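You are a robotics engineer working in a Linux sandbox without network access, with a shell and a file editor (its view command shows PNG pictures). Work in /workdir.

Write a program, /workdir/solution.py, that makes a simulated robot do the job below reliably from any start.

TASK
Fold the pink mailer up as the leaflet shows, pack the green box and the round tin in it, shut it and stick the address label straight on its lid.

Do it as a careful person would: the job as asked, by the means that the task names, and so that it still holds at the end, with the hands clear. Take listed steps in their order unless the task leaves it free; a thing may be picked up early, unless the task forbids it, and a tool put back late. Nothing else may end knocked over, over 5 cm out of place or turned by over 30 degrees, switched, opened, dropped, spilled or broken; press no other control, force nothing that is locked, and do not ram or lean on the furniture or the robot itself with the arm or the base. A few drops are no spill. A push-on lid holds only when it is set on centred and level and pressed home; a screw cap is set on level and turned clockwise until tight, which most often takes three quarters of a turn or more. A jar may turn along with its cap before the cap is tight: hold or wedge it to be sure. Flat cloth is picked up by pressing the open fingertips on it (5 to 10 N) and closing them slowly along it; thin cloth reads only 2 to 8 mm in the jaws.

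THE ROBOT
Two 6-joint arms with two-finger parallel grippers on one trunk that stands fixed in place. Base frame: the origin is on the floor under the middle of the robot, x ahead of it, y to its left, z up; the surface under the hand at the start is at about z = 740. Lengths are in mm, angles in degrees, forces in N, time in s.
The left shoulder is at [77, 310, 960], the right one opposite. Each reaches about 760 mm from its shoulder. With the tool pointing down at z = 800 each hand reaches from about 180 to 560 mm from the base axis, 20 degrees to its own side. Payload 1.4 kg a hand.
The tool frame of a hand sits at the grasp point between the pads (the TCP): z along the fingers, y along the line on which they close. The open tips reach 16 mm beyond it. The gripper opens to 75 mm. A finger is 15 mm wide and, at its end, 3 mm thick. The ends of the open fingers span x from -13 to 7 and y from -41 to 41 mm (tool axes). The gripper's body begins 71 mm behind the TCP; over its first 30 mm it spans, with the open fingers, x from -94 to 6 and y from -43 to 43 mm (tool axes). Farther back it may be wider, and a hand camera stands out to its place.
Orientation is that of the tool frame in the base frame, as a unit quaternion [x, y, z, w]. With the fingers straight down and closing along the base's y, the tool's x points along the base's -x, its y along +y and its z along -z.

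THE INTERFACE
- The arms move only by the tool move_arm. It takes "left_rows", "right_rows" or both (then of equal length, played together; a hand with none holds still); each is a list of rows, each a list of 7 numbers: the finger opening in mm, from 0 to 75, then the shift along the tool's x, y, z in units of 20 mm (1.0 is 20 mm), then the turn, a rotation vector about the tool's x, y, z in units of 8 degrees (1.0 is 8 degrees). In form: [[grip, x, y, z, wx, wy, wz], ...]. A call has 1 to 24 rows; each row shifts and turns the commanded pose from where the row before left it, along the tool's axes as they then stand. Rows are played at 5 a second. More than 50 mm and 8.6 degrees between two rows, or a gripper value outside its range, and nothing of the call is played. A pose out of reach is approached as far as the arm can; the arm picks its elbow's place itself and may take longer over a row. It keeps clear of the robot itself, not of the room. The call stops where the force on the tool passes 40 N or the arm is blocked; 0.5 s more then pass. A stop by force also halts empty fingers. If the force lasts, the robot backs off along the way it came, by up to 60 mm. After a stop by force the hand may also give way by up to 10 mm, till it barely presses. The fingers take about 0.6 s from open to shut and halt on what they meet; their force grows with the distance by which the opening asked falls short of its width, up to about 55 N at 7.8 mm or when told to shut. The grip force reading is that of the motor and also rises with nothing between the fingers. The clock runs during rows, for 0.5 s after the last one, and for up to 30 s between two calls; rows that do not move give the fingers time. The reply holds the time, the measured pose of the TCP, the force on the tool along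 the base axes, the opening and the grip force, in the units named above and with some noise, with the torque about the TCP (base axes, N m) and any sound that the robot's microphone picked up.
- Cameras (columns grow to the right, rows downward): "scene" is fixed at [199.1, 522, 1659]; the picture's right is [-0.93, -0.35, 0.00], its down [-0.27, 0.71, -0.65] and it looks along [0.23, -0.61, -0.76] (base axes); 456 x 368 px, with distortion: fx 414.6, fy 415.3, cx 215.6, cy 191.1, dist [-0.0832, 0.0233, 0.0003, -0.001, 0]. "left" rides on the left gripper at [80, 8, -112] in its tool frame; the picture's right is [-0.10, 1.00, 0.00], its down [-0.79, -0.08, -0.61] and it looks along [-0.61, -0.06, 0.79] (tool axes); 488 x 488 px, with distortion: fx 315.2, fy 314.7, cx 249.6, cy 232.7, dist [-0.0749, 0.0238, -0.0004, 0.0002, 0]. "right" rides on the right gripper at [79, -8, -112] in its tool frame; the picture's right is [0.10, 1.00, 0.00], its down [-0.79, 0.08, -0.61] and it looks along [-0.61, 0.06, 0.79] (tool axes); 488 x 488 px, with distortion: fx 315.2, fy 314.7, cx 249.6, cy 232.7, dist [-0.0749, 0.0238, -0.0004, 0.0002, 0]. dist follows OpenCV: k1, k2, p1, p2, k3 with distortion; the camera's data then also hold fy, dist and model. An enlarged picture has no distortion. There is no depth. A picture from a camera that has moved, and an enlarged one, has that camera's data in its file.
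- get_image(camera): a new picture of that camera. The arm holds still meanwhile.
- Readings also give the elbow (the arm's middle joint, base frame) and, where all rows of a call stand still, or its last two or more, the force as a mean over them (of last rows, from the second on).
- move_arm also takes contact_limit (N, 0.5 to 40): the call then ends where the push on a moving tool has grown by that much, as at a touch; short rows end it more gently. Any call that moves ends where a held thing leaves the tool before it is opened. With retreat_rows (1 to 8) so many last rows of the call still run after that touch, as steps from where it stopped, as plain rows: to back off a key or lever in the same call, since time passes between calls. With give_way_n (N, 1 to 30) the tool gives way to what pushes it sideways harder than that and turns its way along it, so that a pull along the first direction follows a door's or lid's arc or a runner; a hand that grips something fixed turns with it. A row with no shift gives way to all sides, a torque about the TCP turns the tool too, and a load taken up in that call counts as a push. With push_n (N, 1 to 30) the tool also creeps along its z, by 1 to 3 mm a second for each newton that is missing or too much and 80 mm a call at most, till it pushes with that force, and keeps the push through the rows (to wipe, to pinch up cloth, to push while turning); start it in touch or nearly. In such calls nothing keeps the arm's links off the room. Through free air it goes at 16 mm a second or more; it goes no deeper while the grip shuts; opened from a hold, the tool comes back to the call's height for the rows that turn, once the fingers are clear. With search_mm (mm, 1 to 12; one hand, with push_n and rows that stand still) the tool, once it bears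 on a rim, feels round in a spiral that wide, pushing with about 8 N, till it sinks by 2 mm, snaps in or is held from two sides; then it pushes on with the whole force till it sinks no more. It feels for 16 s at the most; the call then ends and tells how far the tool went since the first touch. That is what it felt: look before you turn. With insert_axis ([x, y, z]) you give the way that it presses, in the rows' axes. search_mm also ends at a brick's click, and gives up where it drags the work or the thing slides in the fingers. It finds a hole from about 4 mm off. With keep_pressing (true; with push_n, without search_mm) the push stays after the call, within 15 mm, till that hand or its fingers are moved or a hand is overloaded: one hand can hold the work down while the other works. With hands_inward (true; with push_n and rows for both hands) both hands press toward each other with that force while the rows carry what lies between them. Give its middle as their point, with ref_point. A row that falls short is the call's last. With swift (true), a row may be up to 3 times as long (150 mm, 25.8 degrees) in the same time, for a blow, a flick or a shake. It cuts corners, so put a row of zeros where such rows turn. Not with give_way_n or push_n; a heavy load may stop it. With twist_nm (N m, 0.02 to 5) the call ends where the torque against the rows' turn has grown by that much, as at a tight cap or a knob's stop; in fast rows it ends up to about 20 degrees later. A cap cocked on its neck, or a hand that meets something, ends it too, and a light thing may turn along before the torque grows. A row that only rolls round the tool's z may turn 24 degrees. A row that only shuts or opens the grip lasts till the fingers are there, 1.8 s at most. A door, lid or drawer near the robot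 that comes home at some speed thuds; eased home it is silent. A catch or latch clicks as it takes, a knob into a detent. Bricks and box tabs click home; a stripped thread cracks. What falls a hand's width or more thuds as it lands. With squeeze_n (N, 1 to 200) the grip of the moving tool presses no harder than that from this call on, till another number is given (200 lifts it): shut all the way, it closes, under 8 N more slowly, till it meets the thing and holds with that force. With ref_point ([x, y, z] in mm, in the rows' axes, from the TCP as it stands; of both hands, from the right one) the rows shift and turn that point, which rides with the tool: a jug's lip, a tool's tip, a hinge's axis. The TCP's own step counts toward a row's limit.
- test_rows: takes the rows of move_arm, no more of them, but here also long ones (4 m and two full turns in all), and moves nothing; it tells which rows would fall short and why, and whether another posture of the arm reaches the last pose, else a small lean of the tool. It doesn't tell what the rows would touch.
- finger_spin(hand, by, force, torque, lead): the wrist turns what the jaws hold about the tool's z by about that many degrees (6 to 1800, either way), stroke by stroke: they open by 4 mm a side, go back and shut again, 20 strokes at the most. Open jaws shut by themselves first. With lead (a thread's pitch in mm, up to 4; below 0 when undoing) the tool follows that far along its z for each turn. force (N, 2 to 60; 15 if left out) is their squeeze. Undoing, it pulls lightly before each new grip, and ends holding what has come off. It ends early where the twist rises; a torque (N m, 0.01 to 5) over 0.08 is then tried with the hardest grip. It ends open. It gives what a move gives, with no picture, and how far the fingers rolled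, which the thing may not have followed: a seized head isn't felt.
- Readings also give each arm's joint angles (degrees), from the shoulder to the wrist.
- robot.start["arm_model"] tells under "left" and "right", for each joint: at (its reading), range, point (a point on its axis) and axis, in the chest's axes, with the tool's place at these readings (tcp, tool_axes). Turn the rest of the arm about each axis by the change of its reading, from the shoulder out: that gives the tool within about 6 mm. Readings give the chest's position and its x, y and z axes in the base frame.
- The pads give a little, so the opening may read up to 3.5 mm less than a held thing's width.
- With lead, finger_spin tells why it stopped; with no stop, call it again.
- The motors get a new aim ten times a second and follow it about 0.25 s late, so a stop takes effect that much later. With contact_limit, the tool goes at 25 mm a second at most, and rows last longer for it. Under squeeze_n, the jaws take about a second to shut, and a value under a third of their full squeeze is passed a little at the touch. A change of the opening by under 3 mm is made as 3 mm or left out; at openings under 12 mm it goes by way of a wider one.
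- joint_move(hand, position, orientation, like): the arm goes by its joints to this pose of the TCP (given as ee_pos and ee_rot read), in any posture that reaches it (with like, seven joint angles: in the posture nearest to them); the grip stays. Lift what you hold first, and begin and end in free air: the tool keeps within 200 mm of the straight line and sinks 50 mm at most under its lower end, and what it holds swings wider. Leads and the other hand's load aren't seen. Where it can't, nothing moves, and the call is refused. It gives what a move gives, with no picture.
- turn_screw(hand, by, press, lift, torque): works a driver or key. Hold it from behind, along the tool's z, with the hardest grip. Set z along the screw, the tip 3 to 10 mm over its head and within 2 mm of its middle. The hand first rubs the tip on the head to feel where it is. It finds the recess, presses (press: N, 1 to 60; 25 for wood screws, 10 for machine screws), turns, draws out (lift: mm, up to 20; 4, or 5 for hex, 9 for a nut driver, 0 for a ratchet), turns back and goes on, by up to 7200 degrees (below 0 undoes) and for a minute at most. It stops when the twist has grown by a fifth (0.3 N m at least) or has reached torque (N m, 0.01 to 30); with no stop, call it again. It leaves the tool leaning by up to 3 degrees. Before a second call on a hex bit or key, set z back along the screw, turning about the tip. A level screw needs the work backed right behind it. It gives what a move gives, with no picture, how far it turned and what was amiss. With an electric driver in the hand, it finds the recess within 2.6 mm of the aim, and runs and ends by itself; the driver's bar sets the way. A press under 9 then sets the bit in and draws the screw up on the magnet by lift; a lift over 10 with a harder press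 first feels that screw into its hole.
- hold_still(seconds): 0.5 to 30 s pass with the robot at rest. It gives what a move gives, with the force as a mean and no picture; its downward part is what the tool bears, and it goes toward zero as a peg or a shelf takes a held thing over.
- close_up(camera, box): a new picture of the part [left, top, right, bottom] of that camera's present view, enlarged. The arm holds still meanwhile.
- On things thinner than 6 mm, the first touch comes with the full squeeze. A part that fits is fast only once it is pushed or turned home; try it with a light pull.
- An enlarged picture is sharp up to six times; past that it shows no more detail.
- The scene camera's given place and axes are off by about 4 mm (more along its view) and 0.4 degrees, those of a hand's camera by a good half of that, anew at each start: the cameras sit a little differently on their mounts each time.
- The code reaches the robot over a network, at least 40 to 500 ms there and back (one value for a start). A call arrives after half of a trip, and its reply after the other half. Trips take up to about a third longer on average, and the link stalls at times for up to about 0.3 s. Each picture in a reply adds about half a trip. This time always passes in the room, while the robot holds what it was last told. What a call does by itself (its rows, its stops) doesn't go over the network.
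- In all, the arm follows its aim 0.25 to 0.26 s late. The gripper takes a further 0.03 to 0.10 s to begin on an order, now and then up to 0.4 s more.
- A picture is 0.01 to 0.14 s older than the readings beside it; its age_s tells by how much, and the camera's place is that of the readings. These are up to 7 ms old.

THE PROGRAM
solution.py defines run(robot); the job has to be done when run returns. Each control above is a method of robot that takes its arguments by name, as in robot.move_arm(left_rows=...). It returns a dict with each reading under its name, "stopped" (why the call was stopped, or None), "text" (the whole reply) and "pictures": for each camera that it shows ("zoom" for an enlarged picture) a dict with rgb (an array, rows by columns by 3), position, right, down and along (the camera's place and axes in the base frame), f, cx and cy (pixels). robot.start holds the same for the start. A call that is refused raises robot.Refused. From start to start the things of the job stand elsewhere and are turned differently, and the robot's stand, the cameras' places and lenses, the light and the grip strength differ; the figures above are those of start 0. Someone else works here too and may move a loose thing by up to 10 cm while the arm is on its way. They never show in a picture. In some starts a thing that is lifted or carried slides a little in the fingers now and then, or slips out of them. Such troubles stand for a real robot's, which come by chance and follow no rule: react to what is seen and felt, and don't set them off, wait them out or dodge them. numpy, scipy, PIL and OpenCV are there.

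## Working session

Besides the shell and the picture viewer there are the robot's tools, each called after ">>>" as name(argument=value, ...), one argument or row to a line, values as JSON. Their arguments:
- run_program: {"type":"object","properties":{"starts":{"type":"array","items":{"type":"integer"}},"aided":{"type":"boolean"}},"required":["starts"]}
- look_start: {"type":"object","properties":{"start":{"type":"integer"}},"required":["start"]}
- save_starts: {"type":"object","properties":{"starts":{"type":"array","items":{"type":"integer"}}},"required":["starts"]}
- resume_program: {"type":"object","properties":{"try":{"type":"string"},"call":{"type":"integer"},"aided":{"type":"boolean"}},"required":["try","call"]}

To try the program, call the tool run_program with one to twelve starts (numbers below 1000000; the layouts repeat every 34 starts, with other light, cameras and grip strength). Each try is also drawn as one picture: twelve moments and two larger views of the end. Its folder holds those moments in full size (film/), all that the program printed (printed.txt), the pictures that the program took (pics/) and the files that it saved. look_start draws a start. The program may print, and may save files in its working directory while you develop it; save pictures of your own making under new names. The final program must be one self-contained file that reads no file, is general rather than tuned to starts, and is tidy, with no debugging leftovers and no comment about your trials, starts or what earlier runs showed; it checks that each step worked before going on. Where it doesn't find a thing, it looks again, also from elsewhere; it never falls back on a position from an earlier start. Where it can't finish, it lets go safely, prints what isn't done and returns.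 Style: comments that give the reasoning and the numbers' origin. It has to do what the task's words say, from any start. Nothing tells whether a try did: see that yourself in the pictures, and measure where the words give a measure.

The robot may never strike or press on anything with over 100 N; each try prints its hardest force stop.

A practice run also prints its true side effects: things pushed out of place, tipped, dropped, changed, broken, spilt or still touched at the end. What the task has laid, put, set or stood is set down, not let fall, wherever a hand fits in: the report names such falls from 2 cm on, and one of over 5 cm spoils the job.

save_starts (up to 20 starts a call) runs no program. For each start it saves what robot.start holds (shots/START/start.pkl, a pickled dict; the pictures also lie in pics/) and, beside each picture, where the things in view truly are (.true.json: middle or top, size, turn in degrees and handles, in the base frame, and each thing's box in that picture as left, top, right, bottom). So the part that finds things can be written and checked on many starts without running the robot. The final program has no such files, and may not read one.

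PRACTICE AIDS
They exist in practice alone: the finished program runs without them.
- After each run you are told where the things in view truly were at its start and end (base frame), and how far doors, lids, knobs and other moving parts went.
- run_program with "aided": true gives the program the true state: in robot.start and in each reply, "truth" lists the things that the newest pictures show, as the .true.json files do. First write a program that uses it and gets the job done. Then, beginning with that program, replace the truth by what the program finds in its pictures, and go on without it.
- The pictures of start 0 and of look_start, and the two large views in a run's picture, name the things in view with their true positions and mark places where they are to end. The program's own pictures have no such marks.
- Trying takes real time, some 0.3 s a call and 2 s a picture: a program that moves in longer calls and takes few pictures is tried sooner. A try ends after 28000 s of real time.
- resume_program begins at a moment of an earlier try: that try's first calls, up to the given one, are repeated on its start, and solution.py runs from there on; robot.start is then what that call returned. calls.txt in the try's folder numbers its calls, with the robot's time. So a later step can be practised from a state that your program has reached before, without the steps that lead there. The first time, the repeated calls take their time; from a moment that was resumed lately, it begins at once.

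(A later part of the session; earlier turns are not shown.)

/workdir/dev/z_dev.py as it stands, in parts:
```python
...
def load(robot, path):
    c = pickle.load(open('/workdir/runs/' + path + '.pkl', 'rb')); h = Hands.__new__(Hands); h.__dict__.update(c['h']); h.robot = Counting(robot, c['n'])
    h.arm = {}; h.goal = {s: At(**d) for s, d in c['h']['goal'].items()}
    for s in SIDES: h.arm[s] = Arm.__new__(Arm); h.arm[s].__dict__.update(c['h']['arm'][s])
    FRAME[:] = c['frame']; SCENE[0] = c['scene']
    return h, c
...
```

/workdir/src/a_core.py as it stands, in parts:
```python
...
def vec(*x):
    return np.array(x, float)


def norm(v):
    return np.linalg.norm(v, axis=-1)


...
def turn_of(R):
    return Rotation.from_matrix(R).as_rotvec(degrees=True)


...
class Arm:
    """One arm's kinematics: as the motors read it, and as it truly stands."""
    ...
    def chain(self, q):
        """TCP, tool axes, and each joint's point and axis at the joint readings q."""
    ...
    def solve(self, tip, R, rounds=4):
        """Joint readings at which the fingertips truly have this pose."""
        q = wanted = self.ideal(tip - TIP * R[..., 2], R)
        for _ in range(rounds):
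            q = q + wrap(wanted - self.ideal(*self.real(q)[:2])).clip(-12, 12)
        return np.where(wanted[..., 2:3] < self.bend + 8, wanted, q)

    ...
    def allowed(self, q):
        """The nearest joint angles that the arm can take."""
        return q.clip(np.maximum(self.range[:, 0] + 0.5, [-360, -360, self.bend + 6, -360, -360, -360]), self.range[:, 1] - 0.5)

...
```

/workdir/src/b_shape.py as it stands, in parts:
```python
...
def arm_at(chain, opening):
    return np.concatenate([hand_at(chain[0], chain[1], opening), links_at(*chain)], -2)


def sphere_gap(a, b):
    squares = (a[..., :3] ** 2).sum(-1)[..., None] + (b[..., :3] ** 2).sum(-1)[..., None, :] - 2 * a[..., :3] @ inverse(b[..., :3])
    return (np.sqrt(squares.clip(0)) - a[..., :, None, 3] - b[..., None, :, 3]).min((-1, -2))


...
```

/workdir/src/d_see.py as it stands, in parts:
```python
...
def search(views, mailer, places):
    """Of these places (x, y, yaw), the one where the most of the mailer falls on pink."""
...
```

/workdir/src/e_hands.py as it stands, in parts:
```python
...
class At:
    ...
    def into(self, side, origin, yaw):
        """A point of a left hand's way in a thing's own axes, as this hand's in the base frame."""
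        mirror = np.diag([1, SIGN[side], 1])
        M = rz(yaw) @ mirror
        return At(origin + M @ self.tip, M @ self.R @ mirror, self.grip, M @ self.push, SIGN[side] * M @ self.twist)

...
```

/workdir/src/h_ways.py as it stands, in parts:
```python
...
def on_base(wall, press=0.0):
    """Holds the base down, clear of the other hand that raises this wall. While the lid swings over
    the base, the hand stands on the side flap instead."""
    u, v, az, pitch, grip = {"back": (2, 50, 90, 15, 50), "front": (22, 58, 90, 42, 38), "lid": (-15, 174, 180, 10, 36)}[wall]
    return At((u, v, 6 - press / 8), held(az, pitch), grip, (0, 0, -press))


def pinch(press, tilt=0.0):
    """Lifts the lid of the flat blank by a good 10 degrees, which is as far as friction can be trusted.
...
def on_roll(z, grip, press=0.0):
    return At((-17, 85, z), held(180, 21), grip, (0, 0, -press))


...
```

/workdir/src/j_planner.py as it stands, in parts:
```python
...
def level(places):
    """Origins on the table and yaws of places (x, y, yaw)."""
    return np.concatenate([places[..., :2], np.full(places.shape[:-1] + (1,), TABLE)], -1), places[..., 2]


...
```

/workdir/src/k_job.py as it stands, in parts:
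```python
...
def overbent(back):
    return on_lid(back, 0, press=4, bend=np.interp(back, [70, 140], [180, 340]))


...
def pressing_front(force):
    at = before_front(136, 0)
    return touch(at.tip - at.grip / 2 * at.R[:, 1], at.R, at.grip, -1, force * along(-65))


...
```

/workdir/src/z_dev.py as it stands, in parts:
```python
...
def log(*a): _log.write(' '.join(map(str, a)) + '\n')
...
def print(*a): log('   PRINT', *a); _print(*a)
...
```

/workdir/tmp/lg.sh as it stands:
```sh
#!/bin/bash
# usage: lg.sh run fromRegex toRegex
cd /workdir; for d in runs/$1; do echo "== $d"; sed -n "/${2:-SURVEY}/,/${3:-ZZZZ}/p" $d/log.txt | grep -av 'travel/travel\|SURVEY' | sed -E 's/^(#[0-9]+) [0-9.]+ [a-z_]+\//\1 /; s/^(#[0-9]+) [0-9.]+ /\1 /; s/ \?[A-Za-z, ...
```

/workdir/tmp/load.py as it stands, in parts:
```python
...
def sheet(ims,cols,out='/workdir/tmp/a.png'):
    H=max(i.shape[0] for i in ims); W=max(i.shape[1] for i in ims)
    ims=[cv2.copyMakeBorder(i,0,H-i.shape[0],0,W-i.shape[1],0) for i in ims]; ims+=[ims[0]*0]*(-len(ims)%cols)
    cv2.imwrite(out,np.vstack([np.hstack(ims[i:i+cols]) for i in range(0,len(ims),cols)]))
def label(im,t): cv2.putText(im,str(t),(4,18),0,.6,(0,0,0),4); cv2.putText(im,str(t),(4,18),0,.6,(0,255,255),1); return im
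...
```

```bash
cd /workdir; W=200 tmp/lg.sh '101*240' 'ck1 ' 'ck2 ' | tail -32
```

```text
#123 LOOK l sup 0.95 err [0 1 1] {Lfe: 8} moved [5 4 -3] true [400 9.6 -23.7] tilt 0 F=10 Lw=8 | 0.2s
 PLAN [400.5 11 -22.9] -> [400.5 11 -22.9] cost 4 () 0.0s
 PLAN [400.5 11 -22.9] -> [372 150 24] cost 29 () 0.4s
#126 hold_lid R4 at [100.4 -64.4 117 ] d [0.5 -2.4 1.7] r [0.7 0.1 0.5] F [-1.4 -3.3 0.5] w 60.0 
#127 hold_lid R3 at [63.6 -63 122.4] d [0.7 -1 1.4] r [0.4 -0.1 0.2] F [5.1 5.6 -0.7] w 2.1 g 54 
#128 raise_front R2 at [72.3 -63.1 134 ] d [1.6 -1.1 -1.2] r [-0.1 -0.2 0 ] F [-6.8 -4.3 -1.1] w 2.1 g 54 
#129 raise_front R4 at [104.6 -63.1 140.7] d [1 -1.1 -1 ] r [-0.2 -0.7 -0.2] F [-3.6 -1.4 -1.2] w 2.1 g 54 
#130 >> [401 9.6 -23.7] tilt 6 B=72 tuck=1 Lw=8
#132 raise_front L7 at [-53.9 33.7 32.3] d [0 -1.3 -0.9] r [-0.1 -0.3 0 ] F [-3.3 -1.1 -1.6] 
#133 raise_front R4 at [102.3 -62.2 109.7] d [-1.3 -0.2 -0.9] r [0.4 -0.4 0.2] F [4.2 1.3 0.4] w 50.0 
#134 >> [400 9.6 -23.7] tilt 9 F=10 B=74 tuck=1
#135 let_go R7 at [121.9 -117.5 177.7] d [1 1 1] r [0.3 -0.2 -0.1] F [-3 0.2 -1.3] w 50.0 
#137 hold_base R3 at [22.5 -56.9 18 ] d [0.5 1.1 0.8] r [0.3 0 0.3] F [-3.6 -4.7 3.2] w 36.9 
#138 hold_base R11 at [20.4 -61.2 0.4] d [-1.6 -3.2 -2.8] r [-0.5 0.6 -0.4] F [-0.5 -0.2 21.6] w 36.9 
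#139 >> [404 11.6 -23.7] tilt 0 F=28 B=71
#140 raise_front L22 at [-12.2 33 25.4] d [-5.5 -2 -3.4] r [0.2 1.4 -0.5] F [-15.8 -0.8 6.1] w 36.1 
#141 >> [407 10.6 -24.7] tilt 0 F=135 B=70
#142 raise_front L3 at [-10.8 33.2 24.6] d [-4.2 -1.8 -4.2] r [0.3 1.1 -0.3] F [-4.7 -0.6 7.9] w 36.1 
#143 >> [407 10.6 -24.7] tilt 0 F=137 B=70 Lfe=-4 Rfe=-4
#144 raise_front L3 at [-9.8 33.5 22.4] d [-3.1 -1.5 -6.4] r [0.4 0.3 -0.4] F [-5.2 -1.3 11.8] w 36.3 
#145 >> [407 10.6 -24.7] tilt 0 F=140 B=70 Lfe=-11 Rfe=-11
#146 raise_front L3 at [-7.5 34.4 20.8] d [-0.9 -0.6 -8 ] r [0.4 -0.1 -0.4] F [-5.3 -0.5 14.5] w 36.5 
#147 >> [407 10.6 -24.7] tilt 0 F=143 B=70 Lfe=-18 Rfe=-18
#148 raise_front L3 at [-6.2 33.8 19.5] d [0.4 -1.2 -9.3] r [0.5 -0.2 -0.4] F [-6.3 -0.5 15.3] w 36.5 
#149 >> [407 10.6 -24.7] tilt 0 F=146 B=70 Lfe=-26 Rfe=-26
#150 raise_front L3 at [-4.9 34.5 18.4] d [1.7 -0.5 -10.4] r [0.5 -0.7 -0.5] F [-6.3 -1.9 18 ] w 36.7 
#151 >> [407 10.6 -24.7] tilt 0 F=149 B=70 Lfe=-34 Rfe=-34
#153 >> [407 10.6 -24.7] tilt 0 F=160 B=70 Lfe=-75 Rfe=-75
#154 raise_front L20 at [-50.7 34.6 90.9] d [0.4 -0.4 -0.2] r [0 0 -0.2] F [-0.4 0 -1.3] w 44.3 
#155 let_go R15 at [21.9 -113.2 77.4] d [-0.1 -1.7 -0.3] r [0 0 0.1] F [0.6 1.3 -3.9] w 36.9 
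#158 LOOK l sup 0.93 err [0 -1 0] {tuck: -8} moved [1 2 -2] true [408 10.6 -24.7] tilt 0 F=95 B=70 tuck=1 Rfe=-42 | 0.6s
#158 ===== ck2 @156 folding the left ears in
```

```bash
cd /workdir; cat > tmp/ft.py <<'E'
import glob,re,sys
for d in sorted(glob.glob('runs/09[6-9]_*')+glob.glob('runs/1*')):
    try: L=open(d+'/log.txt',errors='ignore').read().split('\n')
    except: continue
    out=[];cur=None
    for i,l in enumerate(L):
        if 'raise_front' in l: cur=cur if cur is not None else []
        if cur is None: continue
        m=re.search(r'>>.* F=(\d+)',l)
        if m and int(m[1])>120: cur.append(m[1])
        m=re.search(r'LOOK.*true.* F=(\d+)(.*?)\?',l)
        if m:
            if cur: out.append(' '.join(cur)+' => '+m[1]+' '+' '.join(re.findall(r'[LR]fe=-?\d+',m[2])))
            cur=None
    if out: print(d[5:],' | '.join(out))
E
python3 tmp/ft.py
```

```text
098_start207 135 158 => 95 Rfe=-40
098_start213 135 150 => 89 Rfe=-20
098_start218 136 145 => 86 Rfe=-10
098_start232 135 161 => 96 Lfe=-45
101_start240 135 137 140 143 146 149 160 => 95 Rfe=-42
101_start243 134 138 140 144 147 => 87 Rfe=-13
101_start247 135 137 141 144 147 150 160 => 96 Rfe=-43 | 126 126 126 126 126 126 126 => 96 Rfe=-42
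101_start252 135 138 141 144 148 => 88 Rfe=-14
101_start264 135 137 141 144 147 152 => 90 Lfe=-24
101_start265 135 139 143 145 => 86 Lfe=-11
101_start268 135 137 141 143 => 85 Rfe=-4
101_start269 135 139 143 147 156 => 92 Lfe=-30
```

```bash
cd /workdir; cat tmp/load.py | head -30; sed -n 120,195p src/z_dev.py; for s in 240 243 247 248 252 264 265 268 269 271; do echo "== $s"; grep -a -B3 -A1 'raise_front/hold_base .11' runs/101_start$s/log.txt | grep -a '>>\|hold_base .11' | cut -c1-120 | head -2; done
```

```text
import glob,pickle,time,json,sys
for _f in sorted(glob.glob('/workdir/src/[a-y]_*.py')): exec(compile(open(_f).read(),_f,'exec'))
np.set_printoptions(precision=2,suppress=True,linewidth=220)
def truth0(n):
    T={}
    for cc in ['scene','left','right']:
        for t in json.load(open(f'/workdir/shots/{n%34}/pics/000_{cc}.true.json'))['things']: T[t['name']]=t
    return T
def draw(view,m,size=None):
    im=view.rgb[...,::-1].copy(); S=2; im=cv2.resize(im,None,fx=S,fy=S,interpolation=cv2.INTER_CUBIC)
    for p in view.contour()[0]: 
        x,y=np.round((p+.5)*S-.5).astype(int)
        if 0<=y<im.shape[0] and 0<=x<im.shape[1]: im[y,x]=(0,255,255)
    if m is not None:
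        P,W,_=m.edges(view.eye); k=view.sees(P)
        for p,kk in zip(view.project(P),k): cv2.circle(im,np.round((p+.5)*S-.5).astype(int).tolist(),2,(0,160,0) if kk else (255,0,0),-1)
    return im if size is None else cv2.resize(im,(size,size*im.shape[0]//im.shape[1]),interpolation=cv2.INTER_AREA)
def sheet(ims,cols,out='/workdir/tmp/a.png'):
    H=max(i.shape[0] for i in ims); W=max(i.shape[1] for i in ims)
    ims=[cv2.copyMakeBorder(i,0,H-i.shape[0],0,W-i.shape[1],0) for i in ims]; ims+=[ims[0]*0]*(-len(ims)%cols)
    cv2.imwrite(out,np.vstack([np.hstack(ims[i:i+cols]) for i in range(0,len(ims),cols)]))
def label(im,t): cv2.putText(im,str(t),(4,18),0,.6,(0,0,0),4); cv2.putText(im,str(t),(4,18),0,.6,(0,255,255),1); return im
def unslim(d):
    if d['rgb'].ndim<3: d=dict(d,rgb=cv2.imdecode(d['rgb'],1))
    v=View(dict(rgb=d['rgb'],position=d['eye'],right=d['R'][:,0],down=d['R'][:,1],along=d['R'][:,2],f=d['focal'][0],fy=d['focal'][1],cx=d['middle'][0],cy=d['middle'][1],dist=d['dist']),d['robot'])
    for k in ('side','joints','mount'):
        if k in d: setattr(v,k,d[k])
    return v
def dataset(r):
    D=pickle.load(open(f'/workdir/runs/{r}/data.pkl','rb')); n=int(r.split('start')[1]); T=truth0(n); t=T['pink mailer']
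    def find(self, name):
        if DRY:
            b = self.bench.blocks[name]; self.face('right' if name == 'label' else 'left', b.centre, 170, 12, distance=330); return b
        b = super().find(name); log(f'#{Dev.n} FIND', name, b.centre, round(b.yaw, 1), round(b.misfit, 2), 'true', thing_truth(name)); return b
    def best_place(self, needs, skip=()):
        t0 = time.process_time(); p, c = super().best_place(needs, skip); log('   PLAN', self.mailer.place, '->', p, f'cost {c:.0f}', skip, f'{time.process_time()-t0:.1f}s'); return p, c
    def choose(self, options, first=None):
        side, place = super().choose(options, first); c = self.place_costs(place[None], options[side], ())[0]
        if c > 20: log('   CHOSE', Dev.k, side, place, f'cost {c:.0f}', [(k, s[0], round(float(x))) for k, (s, at) in enumerate(options[side]) for x in [self.strain(s, at.into(s, *level(place)))] if x > 8])
        return side, place
    def best_slide(self, name, room):
        at, shift = super().best_slide(name, room); log('   SLIDE', name, at.tip, shift, at.R[:, 2] * 10); return at, shift
    def best_grip(self, name):
        out = super().best_grip(name); log('   GRIP', name, out[0].R[:, 2] * 10, out[1:]); return out
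    def travel(self, side, goal):
        try: super().travel(side, goal)
        except Failed as e:
            q = self.hands.arm[side].solve(goal.tip, goal.R)
            log('   ! travel:', e, 'margin %.0f' % self.hands.arm[side].margin(q), 'gaps', self.gaps(side, q[None], [goal.grip])[0], 'from', self.gaps(side, self.hands.joints(side)[None], [self.hands.width(side)])[0]); raise
    def look_round(self):
        if not DRY:
            super().look_round()
            t = Dev.truth.get('pink mailer')
            if t: Dev.gauge = vec(*t['centre'][:2], t['yaw'] + 90), self.mailer.place
            log('SURVEY', self.mailer.place, 'gauge', Dev.gauge, 'edge', self.bench.edge, {k: (b.centre, round(b.yaw)) for k, b in self.bench.blocks.items()}); return
        T = Dev.truth; self.mailer = M_[0]
        for a in self.hands.arm.values(): a.errors = a.errors * 0
        for s in SIDES: self.hands.anchor(s)
        x0 = max(self.mailer.points('rim')[:, 0].max() + 10, 550); C = Bench.CELLS
        self.bench = Bench(np.where((C[:, 0] > x0) & (C[:, 1] > -350) & (C[:, 1] < 40), 20 + 2.2 * (C[:, 0] - x0), 0), min(190, self.mailer.points('rim')[:, 0].min()))
        for k in THINGS:
            t = thing_truth(k); self.bench.note(k, Block((*t[:2], TABLE + THINGS[k][1]), t[2], THINGS[k][0]))
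def dev_run(robot, upto=None, cheat=True, extra=False, tries=2):
    resume = robot.start['t'] > 1; Job.TRIES = tries
    if resume:
        key = lambda r: vec(r['t'], *r['left_joint angles'], *r['right_joint angles'])
        cks = [(norm(np.load(f) - key(robot.start)), -os.path.getmtime(f), f[:-4]) for f in glob.glob('/workdir/runs/*/ck*.npy')]
        d, _, path = min(cks); log('RESUME', path, round(d, 1))
        c = Counting(robot); j, d = unpk(path + '.pkl', c); Dev.job = j
        for k, v in d.items(): setattr(Dev, k, v)
        Dev.n = Dev.moved = d.get('moved', Dev.n - 1); j.mailer = j.mailer.folded({})
        for a in ('worked', 'locked'): vars(j).setdefault(a, set())
    else:
        j = begin(robot, DevJob); Dev.k = 0; Dev.step = 'survey'
    Dev.aided = robot.start.get('truth') is not None; j.cheat = cheat and Dev.aided; j.extra = extra
    try:
        if not resume: j.look_round()
        for k, step in enumerate(j.steps()):
            if k < Dev.k: continue
            Dev.k, Dev.step = k, step[0]
            if not DRY: Pk(open(f'ck{k}.pkl', 'wb')).dump((j, {a: getattr(Dev, a) for a in ('k', 'n', 'gauge', 'truth', 'scene', 't', 'step', 'moved')}))
            if not DRY: r = j.hands.reply; np.save(f'ck{k}.npy', vec(r['t'], *r['left_joint angles'], *r['right_joint angles']))
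            if k == upto: break
            log(f'#{Dev.n} {Dev.t} ===== ck{k} @{Dev.moved}', step[0]); j.insist(*step)
        log(f'#{Dev.n} {Dev.t} ===== END @{Dev.moved} cpu {time.process_time():.0f}')
    except Failed as e: log('===== FAILED', e); print('FAILED', e)
    except Exception: log(traceback.format_exc()); print(traceback.format_exc()[-300:])
    pickle.dump(LAGS, open('lags.pkl', 'wb'))
_print = print
def print(*a): log('   PRINT', *a); _print(*a)
M_ = [None]
def resumed(robot):
    key = lambda r: vec(r['t'], *r['left_joint angles'], *r['right_joint angles'])
    d, _, path = min((norm(np.load(f) - key(robot.start)), -os.path.getmtime(f), f[:-4]) for f in glob.glob('/workdir/runs/*/ck*.npy'))
    log('RESUME', path, round(d, 1)); j, d = unpk(path + '.pkl', Counting(robot)); Dev.job = j
    for k, v in d.items(): setattr(Dev, k, v)
    Dev.n = Dev.moved = d.get('moved', Dev.n - 1); Dev.aided = robot.start.get('truth') is not None; j.cheat = Dev.aided
    return j
def tip_shot(j, side, finger=0, half=60, tag=''):
    g = j.hands.width(side) / 2 * finger; x, y = 249.6 + 315 * (g + 8 * (1 if side == 'right' else -1)) / 150, 232.7 - 315 * 0.1
    if not hasattr(Dev, 'mount'): Dev.mount = {}
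    if side not in Dev.mount: Dev.mount[side] = j.hands.view(side)
    v = Dev.mount[side]; v.eye, v.R = j.hands.arm[side].camera(j.hands.joints(side), v.mount); p, R = j.hands.pose(side)
    x, y = v.project(p + g * R[:, 1])
    r = j.hands.robot.close_up(camera=side, box=[max(0, x - half), max(0, y - half), min(487, x + half), min(487, y + half)])
    cv2.imwrite(f'v{Dev.n:03d}{tag}.jpg', r['pictures']['zoom']['rgb'][..., ::-1]); log(f'#{Dev.n}   >> {tag}', truth_line())
== 240
#115 158.9 raise_front/hold_base R11 at [ 32.  -41.7  14.4] d [10.  16.3 11.1] r [ 3.9 -1.8 -0.1] F [ 1.2  0.3 -0.4] w 3
#138 192.2 raise_front/hold_base R11 at [ 20.4 -61.2   0.4] d [-1.6 -3.2 -2.8] r [-0.5  0.6 -0.4] F [-0.5 -0.2 21.6] w 3
== 243
#126 192.0 raise_front/hold_base R11 at [ 16.6 -57.9  -0.6] d [-5.4  0.1 -3.8] r [-0.1  1.7 -0.2] F [ 4.6  4.5 18.5] w 3
#127   >> [ 378.8 -106.5  -30.3] tilt 1 F=18 B=70 Rfe=1 Rbe=-1 Ro=1 ?tuck,Lbe,Lt,Li,Lw
== 247
#125 186.8 raise_front/hold_base R11 at [ 25.5 -43.2  13. ] d [ 3.5 14.8  9.8] r [ 3.4 -0.5 -0.2] F [1.5 0.2 0.1] w 37.5
#148 222.0 raise_front/hold_base R11 at [ 19.6 -61.4   0.3] d [-2.4 -3.4 -2.9] r [-0.5  1.1 -0.4] F [ 2.4  1.8 21.6] w 3
== 248
#148 246.4 raise_front/hold_base L11 at [28.  43.1 15.9] d [  6.  -14.9  12.7] r [-4.  -0.5  0.8] F [1.1 0.  1.4] w 37.0
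#170 285.7 raise_front/hold_base L11 at [26.8 40.8 17.6] d [  4.8 -17.2  14.4] r [-4.4 -0.4  0.7] F [-0.4  1.1  0.9] w 3
== 252
#115 164.1 raise_front/hold_base R11 at [ 22.8 -59.1   0.7] d [ 0.8 -1.1 -2.6] r [-0.6  0.2 -0.3] F [-0.3  2.5 18.8] w 3
#116   >> [400.9 -51.5 -18. ] tilt 1 F=17 B=70 Rfe=1 Rbe=-2 Ro=2 ?tuck,Lbe,Lt,Li,Lw
== 264
#142 211.2 raise_front/hold_base L11 at [22.6 56.8  2.8] d [ 0.6 -1.2 -0.4] r [0.1 0.2 0.6] F [ 0.8 -1.2 22.8] w 36.7 
#143   >> [398.3 -21.4  16.4] tilt 0 F=17 B=68 Lbe=-2 Lo=1 Lw=7 Rfe=1 ?tuck,Rbe,Ri,Rw
== 265
#137 189.8 raise_front/hold_base L11 at [24.8 59.3  3. ] d [ 2.8  1.3 -0.3] r [ 0.3 -0.2  0.5] F [ 0.5 -0.8 22.7] w 36.6
#138   >> [418.8 100.3  24.5] tilt 1 F=12 B=64 Lbe=-1 Lo=1 Lw=9 Rfe=1 ?tuck,Rbe,Rt,Ri,Rw
== 268
#152 207.4 raise_front/hold_base R11 at [ 20.1 -59.3   1.6] d [-1.9 -1.3 -1.6] r [-0.5  0.9 -0.6] F [ 2.9  1.3 21.4] w 3
#153   >> [ 398.9 -136.5  -28.5] tilt 1 F=16 B=64 Lfe=1 Rfe=1 Rbe=-2 Ro=1 ?tuck,Lbe,Lt,Li,Lw
== 269
#125 193.5 raise_front/hold_base L11 at [23.2 58.   3.3] d [1.2 0.  0.1] r [0.  0.2 0.6] F [ 1.9 -2.5 21.8] w 39.2 
#126   >> [391.7  86.6  29.1] tilt 0 F=10 B=65 Lbe=-1 Lo=1 Lw=8 Rfe=1 ?tuck,Rbe,Rt,Ri,Rw
== 271
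#168 223.9 raise_front/hold_base R11 at [ 27.7 -48.7  10.5] d [5.7 9.3 7.2] r [ 2.9 -0.8 -0.4] F [ 0.4 -0.   1.5] w 37.1
#191 257.3 raise_front/hold_base R11 at [ 26.5 -46.4  11.3] d [ 4.5 11.6  8. ] r [ 2.9 -1.  -0.5] F [-0.1  0.   0.1] w 3
```

```bash
cd /workdir; cat > tmp/ld.py <<'E'
exec(open('tmp/load.py').read())
st=pickle.load(open('shots/0/start.pkl','rb'))
def lead(side,at,place):
    arm=Arm(st,side); a=at.into(side,*level(vec(*place))); q=arm.solve(a.tip,a.R); aim=arm.allowed(q+arm.lead(q,a.push,a.twist))
    p0,R0=arm.chain(q)[:2]; p1,R1=arm.chain(aim)[:2]
    return f'{norm(p1-p0):.0f}mm {norm(turn_of(R0.T@R1)):.1f}deg {aim-q}'
for n,side,pl in ((240,'right',(404,11,-24)),(243,'right',(379,-106,-30)),(252,'right',(401,-51,-18)),(264,'left',(398,-21,16)),(265,'left',(419,100,24)),(268,'right',(399,-136,-28)),(269,'left',(392,87,29))):
    print(n,lead(side,on_base('front',22),pl))
for nm,at in (('back18',on_base('back',18)),('lid14',on_base('lid',14)),('pinch',pinch(20,3)[1][-1]),('press28',pressing_front(28)),('press14',pressing_front(14)),('roll22',on_roll(21,8,22)),('over',overbent(140))):
    print(nm,lead('left',at,(380,0,0)))
E
python3 tmp/ld.py; for s in 247 248 271; do grep -a -B8 'raise_front/hold_base .11' runs/101_start$s/log.txt | grep -a '>>' | cut -c1-100 | head -2; done
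```

```text
240 134mm 25.4deg [ 0.    6.3   3.97 14.48  5.65 -0.03]
243 106mm 21.6deg [ 0.    4.89  3.16 12.28  7.28 -0.02]
252 112mm 21.8deg [ 0.    5.77  3.54 10.96  8.18 -0.02]
264 129mm 24.3deg [ 0.    6.41  3.96 12.96  6.9  -0.03]
265 108mm 21.2deg [ 0.    5.6   3.43 10.49  8.41 -0.02]
268 99mm 20.2deg [ 0.    5.03  3.14 10.11  8.6  -0.02]
269 112mm 22.4deg [ 0.    5.23  3.35 12.7   7.   -0.03]
back18 61mm 9.4deg [ 0.    5.02  2.77  1.58  0.56 -0.02]
lid14 33mm 5.0deg [ 0.    3.12  1.75  0.08  0.4  -0.01]
pinch 63mm 7.4deg [-0.01  5.65  2.88 -1.28 -1.49  0.49]
press28 93mm 21.5deg [ -2.26   5.33   0.83 -13.12  18.57  -5.45]
press14 48mm 10.8deg [-1.13  2.67  0.42 -6.56  9.29 -2.72]
roll22 81mm 14.4deg [ 0.    5.57  3.53  5.21 -1.66 -0.03]
over 79mm 16.5deg [ 0.14  2.16  1.76 12.11 -0.8   1.96]
#121   >> [375.6  16.5 -25.2] tilt 12 F=1 B=78 Lfe=1 Lbe=-1 Rbe=-1 Rw=7 ?Li,Lw,Rfe,Ro,Rt,Ri
#140   >> [379.6  16.5 -26.2] tilt 5 B=71 tuck=1 Lfe=1 Rbe=-1 Rw=4 ?F,Lbe,Lo,Rfe,Rt,Ri
#144   >> [381.9 -34.   33.1] tilt 12 F=1 B=79 tuck=1 Lbe=-1 Lw=6 Rfe=1 Rbe=-1 ?Lfe,Lt,Li,Ri,Rw
#166   >> [378.9 -25.   33.1] tilt 13 F=1 B=78 tuck=1 Lbe=-1 Lw=6 Rfe=1 Rbe=-1 Ro=1 ?Lfe,Lo,Lt,Li,Rw
#164   >> [393.3  11.6 -22.1] tilt 13 F=1 B=79 Rfe=1 Rbe=-1 ?Lbe,Li,Lw,Ro,Rt,Ri
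#187   >> [398.3  24.6 -25.1] tilt 11 F=7 B=71 lid=-1 tuck=1 Lbe=-1 Lo=1 Rbe=-1 ?Li,Lw,Rfe,Ro,Rt,Ri
```

```bash
cd /workdir; W=170 tmp/lg.sh '101*257' 'ck0 ' 'ZZZ' | head -14; grep -a SURVEY runs/101_start257/log.txt | cut -c1-300;  W=170 tmp/lg.sh '101*253' 'ck0 ' 'ZZZ' | cut -c1-170 | head -60; ls tmp/*.py | tr '\n' ' '
```

```text
== runs/101_start257
#57 ===== ck0 @56 raising the back wall
 PLAN [219.5 39.6 21.4] -> [240 0 21.4] cost 5 () 0.3s
 PLAN [219.5 39.6 21.4] -> [278 45.5 21.4] cost 6 () 0.3s
#59 hold_base R3 at [1.1 -50.7 18.2] d [-0.9 -0.7 -0.5] r [-0.1 0.5 0.2] F [-0.2 -0.7 3.3] w 50.4 
 ! right hand out of reach, approached as far as the arm can: row 4 (row 4: the arm would meet the robot's body; short by 6.0 mm and 1.0 degrees)
#60 hold_base R6 at [0.1 -52.4 3.2] d [-1.9 -2.4 -1.6] r [-0.3 0.3 -0.2] F [-1 0.8 2.6] w 50.4 out of reach, approached as far as the arm can: row 4 (row 4: the arm would
 PRINT raising the back wall: out of reach, approached as far as the arm can: row 4 (row 4: the arm would meet the robot's body; short by 6.0 mm and 1.0 degrees)
 ! right hand out of reach, approached as far as the arm can: row 1 (row 1: the arm would meet the robot's body; short by 6.0 mm and 1.0 degrees)
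#61 let_go R7 at [-0.2 -51.9 3.1] d [-0.6 20.8 -92.4] r [0 0 0.1] F [0.6 0.1 4.5] w 50.4 out of reach, approached as far as the arm can: row 1 (row 1: the arm would meet 
#67 LOOK l sup 0.81 err [0 0 0] {Lt: 56} moved [0 0 0] true [219.5 39.6 21.4] tilt 0 | 0.4s
 PLAN [219.3 39.8 21.4] -> [240 0 21.4] cost 5 () 0.3s
 PLAN [219.3 39.8 21.4] -> [278 45.5 21.4] cost 6 () 0.3s
#70 hold_base R3 at [1.7 -50.1 19.5] d [-0.3 -0.1 0.7] r [0.3 0 0 ] F [-4.5 -3.5 2.3] w 50.4 
SURVEY [219.5  39.6  21.4] gauge (array([223.,  42.,  22.]), array([219.5,  39.6,  21.4])) edge 78.70139757281538 {'green box': (array([405.9, 283.1, 749. ]), -2), 'tin': (array([438.1, 358.9, 748.5]), 72), 'label': (array([ 426.9, -196.2,  815.3]), -18), 'feeder': (array([ 467.8, -209.6,  777.3]), 
== runs/101_start253
#57 ===== ck0 @56 raising the back wall
#60 LOOK r sup 0.91 err [-1 0 0] {} moved [0 0 0] true [283.5 87.6 -8.4] tilt 0 | 0.2s
#62 lift_lid L3 at [178 124.4 37.4] d [0.5 -0.3 -0.1] r [-0.2 0.2 0.1] F [-0.2 1.5 1.6] w 60.0 
#64 pinch_up R1 at [75.7 -94.7 25.5] d [0.1 -1.9 -0.3] r [-0.1 0.1 0.1] F [4 5.7 -1.4] 
#65 pinch_up R2 at [76.7 -93.4 12.1] d [1.1 -0.6 0.3] r [0 0 -0.1] F [-1.2 -1.7 0.5] 
#66 pinch_up R10 at [76.3 -93.1 -2 ] d [0.7 -0.3 0.2] r [-0.9 -0.8 0.2] F [-1.3 1.1 21.8] 
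#67 pinch_up R3 at [77.7 -93.3 -1.7] d [2.1 -0.5 0.5] r [-0.8 -0.8 0.2] F [1.2 0.6 20.5] w 64.4 
#68 pinch_up R6 at [76.2 -92.4 6.3] d [4.7 -0.2 -3.1] r [-0.8 -0.8 0.5] F [2.1 1.9 16.1] w 56.8 
#69 >> [281.5 88.5 -9.4] tilt 0 B=10 Rbe=14
#70 lift_lid L7 at [179.2 49.5 39.6] d [2.9 6.9 -3.8] r [1.6 -0.5 0.8] F [3.2 1.2 -1.6] w 60.0 
#71 lift_lid R2 at [79.7 -93.3 8.2] d [8.2 -1.1 -1.2] r [-0.6 -1.7 0.1] F [0.7 -0.3 17.9] w 66.0 
#72 let_go R14 at [59.4 -96 104.7] d [4.8 0.3 2.3] r [-0.4 -1.2 -0.1] F [-3.2 -6.3 -1.7] w 66.5 
#74 hold_base R3 at [2.2 -50.7 17.3] d [0.2 -0.7 -0.5] r [0.1 0.5 0.1] F [0.3 -2.2 3 ] w 50.6 
#75 hold_base R10 at [3.2 -51 2.5] d [1.2 -1 -1.2] r [-0.3 -0.3 -0.2] F [0.5 2.2 16.9] w 50.6 
#76 >> [283.5 89.6 -12.4] tilt 2 B=11 lid=3 Lw=16 Ro=3
#77 lift_lid L22 at [75.7 60.4 118.2] d [-3 1 -0.4] r [0.2 1.2 0.7] F [6.8 1.5 -1 ] w 49.0 
#78 >> [283.5 89.6 -12.4] tilt 0 B=66 lid=9 Lw=13 Rt=1
#79 lift_lid L6 at [98.5 59 112.7] d [-2.1 -3 0.9] r [-0.4 0 -0.5] F [-6.4 1.6 -0.8] w 2.5 g 51 
#80 raise_back L2 at [110.2 60.3 106.4] d [-2.3 -1.7 2.3] r [-0.5 0.2 -0.5] F [-8.9 0.4 1.3] w 2.5 g 51 
#81 let_go R14 at [2 -69.1 97.9] d [0 1.6 1.9] r [0.3 0 -0.1] F [1 1.6 -0.9] w 50.6 
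 PLAN [282.5 87.3 -8.3] -> [390 84.5 35 ] cost 137 () 0.3s
 PLAN [282.5 87.3 -8.3] -> [390 84.5 35 ] cost 137 ('green box', 'tin') 0.2s
 CHOSE 0 left [390 84.5 35 ] cost 137 []
#83 shift L1 at [110.8 58.5 112.1] d [-1.7 -3.5 3.1] r [-0.4 1.1 0.7] F [5.7 2.2 0.2] w 2.3 g 51 
#84 shift L9 at [85.4 70.8 107.7] d [-27.1 8.8 -1.4] r [1.5 6.2 -1.2] F [0.6 2.8 0.7] w 3.9 g 51 
#87 LOOK r sup 0.94 err [-1 0 0] {} moved [-60 4 -11] true [329.5 88.1 23.6] tilt 4 B=45 lid=17 Lw=15 | 2.5s
#88 >> [329.5 88.1 23.6] tilt 4 B=45 lid=17 Lw=15
#90 hold_base R3 at [-15.9 -173.6 18.3] d [-0.9 0.4 0.1] r [0 0.2 0 ] F [1.1 0.4 1.5] w 35.9 
#91 hold_base R8 at [-17.9 -170.3 1.4] d [-2.9 3.7 -2.9] r [-0.9 0.6 0.2] F [1.5 3.6 13.5] w 35.6 
 ! left hand out of reach, approached as far as the arm can: row 17 (row 17: the arm would meet the robot's body; short by 11.0 mm and 10.0 degrees)
#92 raise_back L18 at [-23.9 65.8 88.2] d [14 3.8 9.6] r [4.4 9.7 2.7] F [-2.4 9.1 10.8] w 2.5 g 51 out of reach, approached as far as the arm can: row 17 (row 17: the ar
 PRINT raising the back wall: out of reach, approached as far as the arm can: row 17 (row 17: the arm would meet the robot's body; short by 11.0 mm and 10.0 degrees)
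#93 let_go L7 at [-75.3 125.6 132 ] d [-12.6 8.4 -18.6] r [5.9 6.3 -3.2] F [2.5 -2.2 -0.5] w 36.6 
#94 let_go R7 at [-48.9 -175.3 65.6] d [-18.3 -6.1 -29.7] r [-0.9 5.2 0 ] F [3.2 0.8 -1.1] w 35.9 
#100 LOOK l sup 0.94 err [0 1 0] {} moved [-9 -1 4] true [319.5 87 27.6] tilt 0 lid=6 Lw=12 | 0.5s
#100 ===== ck1 @98 raising the front wall
 PLAN [319.1 88.3 27.4] -> [398 63 -32] cost 18 () 0.4s
 PLAN [319.1 88.3 27.4] -> [380 120.5 21 ] cost 6 () 0.4s
#102 hold_lid L4 at [109.8 62.5 115.8] d [2 0.5 3.7] r [-0.4 -0.3 0.9] F [-4 2.7 0.1] w 60.0 
#103 hold_lid L3 at [79.5 61.1 121.8] d [1.2 -0.9 2.8] r [-0.5 0 0.6] F [-0.4 -0.4 0.1] w 2.3 g 51 
#104 raise_front L2 at [69.9 65.3 134.3] d [-0.8 3.3 -1 ] r [0.2 0.5 0.4] F [6.4 -2.8 -0.5] w 2.1 g 52 
#105 raise_front L9 at [112 61.6 145 ] d [0.7 -0.4 -1.1] r [0.3 -0.6 -0.3] F [0.8 0.3 0.8] w 2.1 g 51 
#106 >> [379.1 123.6 19.6] tilt 3 B=58 lid=4 tuck=1 Lw=4
#108 raise_front R7 at [-60.1 -31.2 31.1] d [-6.2 3.8 -2.1] r [0.5 1.4 0.4] F [-4.3 -2.1 1.5] 
#109 raise_front L5 at [113.6 61.5 107.8] d [2.4 -0.5 1 ] r [-0.3 -0.7 0 ] F [-1.1 -0.1 0.1] w 50.1 
#110 >> [391.1 123.8 20.6] tilt 6 F=1 B=63 lid=4 tuck=1 Lw=8
#111 let_go L7 at [141.4 116.8 171.2] d [11.9 -1.7 -1.2] r [-0.3 -3.6 0.3] F [2.7 -0.5 -1.8] w 50.1 
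#113 hold_base L3 at [18.1 59.2 17.2] d [-3.9 1.2 0 ] r [0.2 0.8 0.1] F [-2.7 2.7 3 ] w 39.1 
#114 hold_base L11 at [15.8 62.7 0.6] d [-6.2 4.7 -2.6] r [1 1.6 0.2] F [-1.2 1.6 26 ] w 39.1 
#115 >> [406.1 127 23.6] tilt 0 F=1 B=61 lid=4 Lw=8
#116 raise_front R22 at [26.3 -37.3 27.4] d [33 -2.3 -1.5] r [-0.8 -7.8 0.1] F [-5.7 -0.6 -0.2] w 35.2 
#117 >> [406.1 127 23.6] tilt 0 F=1 B=61
#118 raise_front R3 at [22.7 -47.5 6.1] d [29.4 -12.5 -22.7] r [-3.2 -7.2 0.3] F [0.6 0 0.4] w 35.2 
#119 >> [406.1 127 23.6] tilt 0 F=1 B=61
#121 >> [406.1 127 23.6] tilt 0 F=1 B=61
#122 raise_front R14 at [-46.3 -30 101.2] d [4.8 5 10.1] r [1.1 -1.3 0 ] F [0.3 -0.1 -2.2] w 43.9 
#123 let_go L15 at [21.7 112.1 77.5] d [-0.3 0.6 -0.2] r [0.2 0.4 0 ] F [0.5 -2.3 -4.3] w 39.1 
#126 LOOK r sup 0.93 err [-2 2 0] {} moved [21 3 3] true [407.1 126 23.6] tilt 0 F=1 B=61 lid=4 tuck=1 Lw=8 | 0.6s
 PLAN [404.9 127.7 24 ] -> [382 63 -35] cost 130 () 0.4s
tmp/brk.py tmp/cal.py tmp/dbg.py tmp/e.py tmp/e1.py tmp/e2.py tmp/e3.py tmp/e4.py tmp/e5.py tmp/e6.py tmp/e7.py tmp/e85.py tmp/e86.py tmp/e90.py tmp/e91.py tmp/e92.py tmp/e93.py tmp/exp.py tmp/fake.py tmp/fit.py tmp/ft.py tmp/geo.py tmp/lay.py tmp/ld.py tmp/lib.py tmp/load.py tmp/lv.py tmp/maps.py tmp/mkcal.py tmp/mont.py tmp/o1.py tmp/p1.py tmp/pre.py tmp/rect.py tmp/redo.py tmp/sc.py tmp/sub.py tmp/t.py tmp/t1.py tmp/t2.py tmp/t_cal.py tmp/t_spot.py tmp/tab.py tmp/tm.py tmp/vs.py 
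```

```bash
cd /workdir; python3 - <<'E'
exec(open('tmp/load.py').read())
ims=[label(cv2.imread(f'shots/{n%34}/pics/000_scene.png'),n) for n in (257,253,265,240,271,269)]
sheet(ims,3)
E
```

```text
(no output)
```

View /workdir/tmp/a.png

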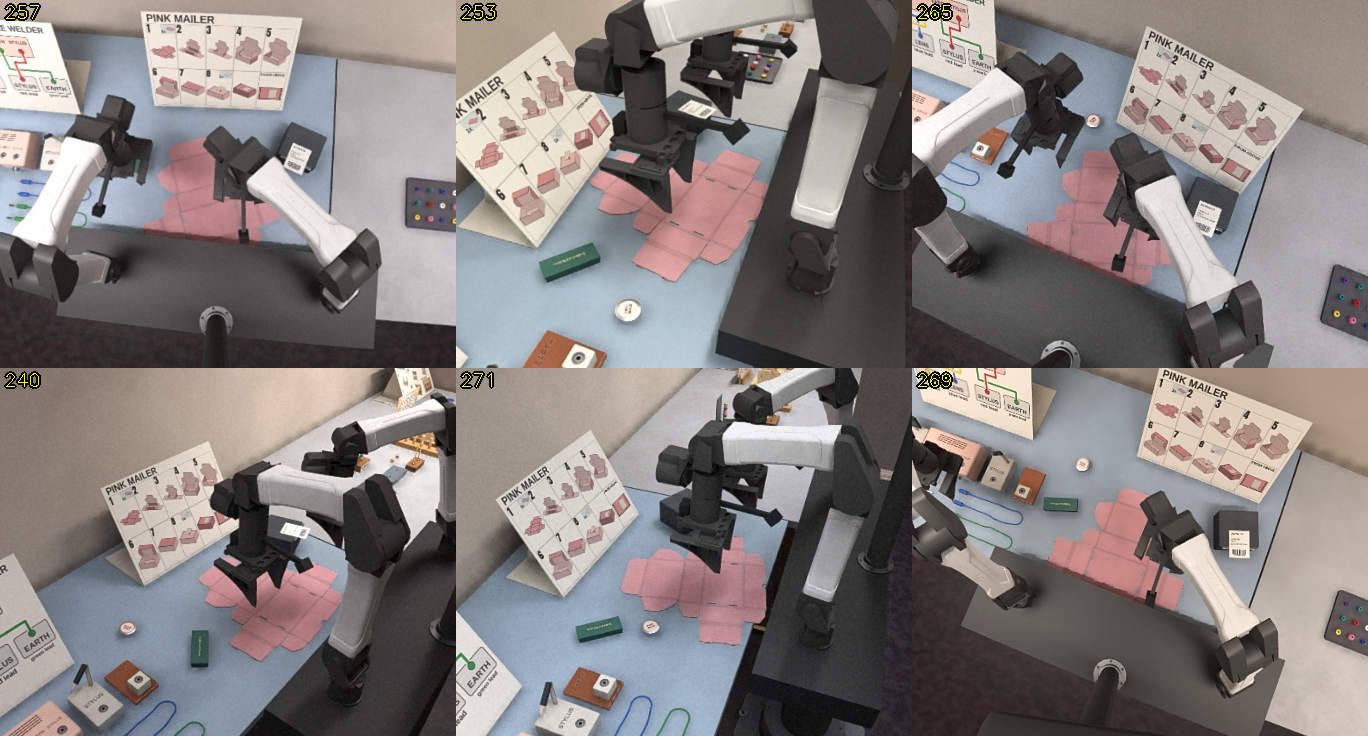

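```bash
cd /workdir; ls runs/101_start253 | head -30 | tr '\n' ' '; grep -a SURVEY runs/101_start253/log.txt | cut -c1-500; python3 - <<'E'
exec(open('tmp/load.py').read())
d='runs/101_start253/'
r=pickle.load(open(d+'look0087.pkl','rb'))
ims=[cv2.imread(d+f) for f in ('v078.jpg','v088.jpg')]+[cv2.imdecode(r['views'][0]['rgb'],1)[...,::-1].copy()]
sheet(ims,3)
E
```

```text
calls.txt ck0.npy ck0.pkl ck1.npy ck1.pkl film film.png lags.pkl log.txt look0060.pkl look0087.pkl look0100.pkl look0126.pkl look0143.pkl look0146.pkl look0149.pkl look0156.pkl pics printed.txt solution.py v069.jpg v076.jpg v078.jpg v088.jpg v106.jpg v110.jpg v115.jpg v117.jpg v119.jpg v121.jpg SURVEY [283.5  87.6  -8.4] gauge (array([292.,  85.,  -9.]), array([283.5,  87.6,  -8.4])) edge 160.38249114959137 {'green box': (array([466.7, 339.5, 749. ]), 51), 'tin': (array([314.3, 394.4, 748.5]), 28), 'label': (array([ 392.8, -166.9,  815.3]), -13), 'feeder': (array([ 434.7, -176.8,  777.3]), -13)}
```

View /workdir/tmp/a.png

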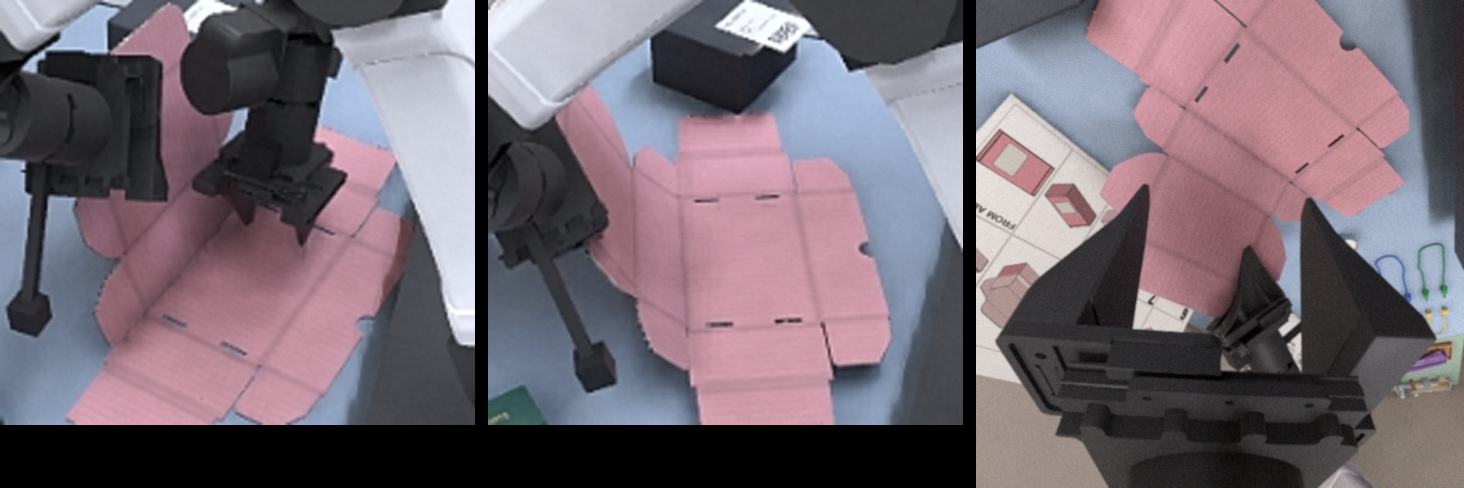

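```bash
cd /workdir; cat > tmp/bg.py <<'E'
exec(open('tmp/load.py').read())
import re
def parts(sp):
    a=(np.linalg.norm(np.maximum(sp[:-2,[0,2]]-[155,852],0),axis=1)+np.minimum((sp[:-2,[0,2]]-[155,852]).max(1),0)-sp[:-2,3])
    return f'stand {a.min():.0f} (sph {a.argmin()}/{len(sp)} {sp[a.argmin()].round()}) post {(norm(sp[:,:2])-sp[:,3]).min():.0f} self {sphere_gap(sp[:-14],sp[-3:])-10:.0f}'
for d in sorted(glob.glob('runs/101_*')):
    n=int(d.split('start')[1]); st=pickle.load(open(f'shots/{n%34}/start.pkl','rb'))
    L=pickle.load(open(d+'/lags.pkl','rb')); seen=set()
    for l in open(d+'/log.txt',errors='ignore'):
        m=re.match(r'#(\d+) \S+ (\S+) ([LR])(\d+) .*row (\d+): the arm would meet.*short by ([\d.]+)',l)
        if m and m[2] not in seen:
            seen.add(m[2])
            for s,aim,q,*_,k in L:
                if k==int(m[1]):
                    arm=Arm(st,s); w=re.search(r' w ([\d.]+)',l); w=float(w[1]) if w else 75
                    print(n,m[2],m[5],'of',m[4],'short',m[6],'| now',parts(arm_at(arm.chain(q),w)),'| last aim',parts(arm_at(arm.chain(aim),w)))
E
python3 tmp/bg.py; for f in runs/09[6-9]*/ck0.pkl runs/1*/ck0.pkl; do n=${f#*start}; n=${n%/*}; echo -n "$((n%34)) "; done
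```

```text
240 fold_ears/sweep 1 of 2 short 10.0 | now stand 7 (sph 92/111 [ 162. -152.  875.   17.]) post 139 self 102 | last aim stand -11 (sph 92/111 [ 161. -150.  847.   17.]) post 137 self 98
252 seat_tabs/seat_tabs 3 of 5 short 5.0 | now stand 41 (sph 92/111 [ 211. -117.  864.   17.]) post 224 self 139 | last aim stand 4 (sph 92/111 [ 176. -139.  847.   17.]) post 207 self 129
252 recover/let_go 1 of 7 short 8.0 | now stand 42 (sph 92/111 [ 212. -116.  865.   17.]) post 225 self 139 | last aim stand 90 (sph 92/111 [ 185. -115.  955.   17.]) post 201 self 130
253 _run_code/raise_back 17 of 18 short 11.0 | now stand 22 (sph 92/111 [193. 258. 863.  17.]) post 183 self -1 | last aim stand -23 (sph 62/111 [140.  73. 840.  11.]) post 116 self -4
257 lay_out/hold_base 4 of 6 short 6.0 | now stand 18 (sph 61/111 [185.  39. 842.  12.]) post 168 self 162 | last aim stand 10 (sph 61/111 [177.  25. 825.  12.]) post 166 self 160
257 recover/let_go 1 of 7 short 6.0 | now stand 17 (sph 61/111 [184.  39. 842.  12.]) post 168 self 162 | last aim stand 59 (sph 17/111 [215. -17. 868.   3.]) post 183 self 174
265 _run_code/bend_side 2 of 3 short 17.0 | now stand 15 (sph 92/111 [ 160. -223.  884.   17.]) post 257 self 45 | last aim stand -12 (sph 92/111 [ 160. -224.  843.   17.]) post 258 self 40
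268 travel/travel 7 of 7 short 4.0 | now stand 22 (sph 60/111 [188. -56. 857.  12.]) post 135 self 120 | last aim stand 18 (sph 60/111 [185. -57. 855.  12.]) post 132 self 119
269 fold_ears/sweep 2 of 2 short 21.0 | now stand 11 (sph 92/111 [ 177. -101.  870.   17.]) post 131 self 135 | last aim stand 1 (sph 81/111 [167.   7. 854.  11.]) post 131 self 133
1 5 9 14 17 26 28 31 1 2 3 5 9 14 17 26 28 31 3 5 9 14 17 28 2 5 9 10 14 15 19 26 27 30 31 33 
```

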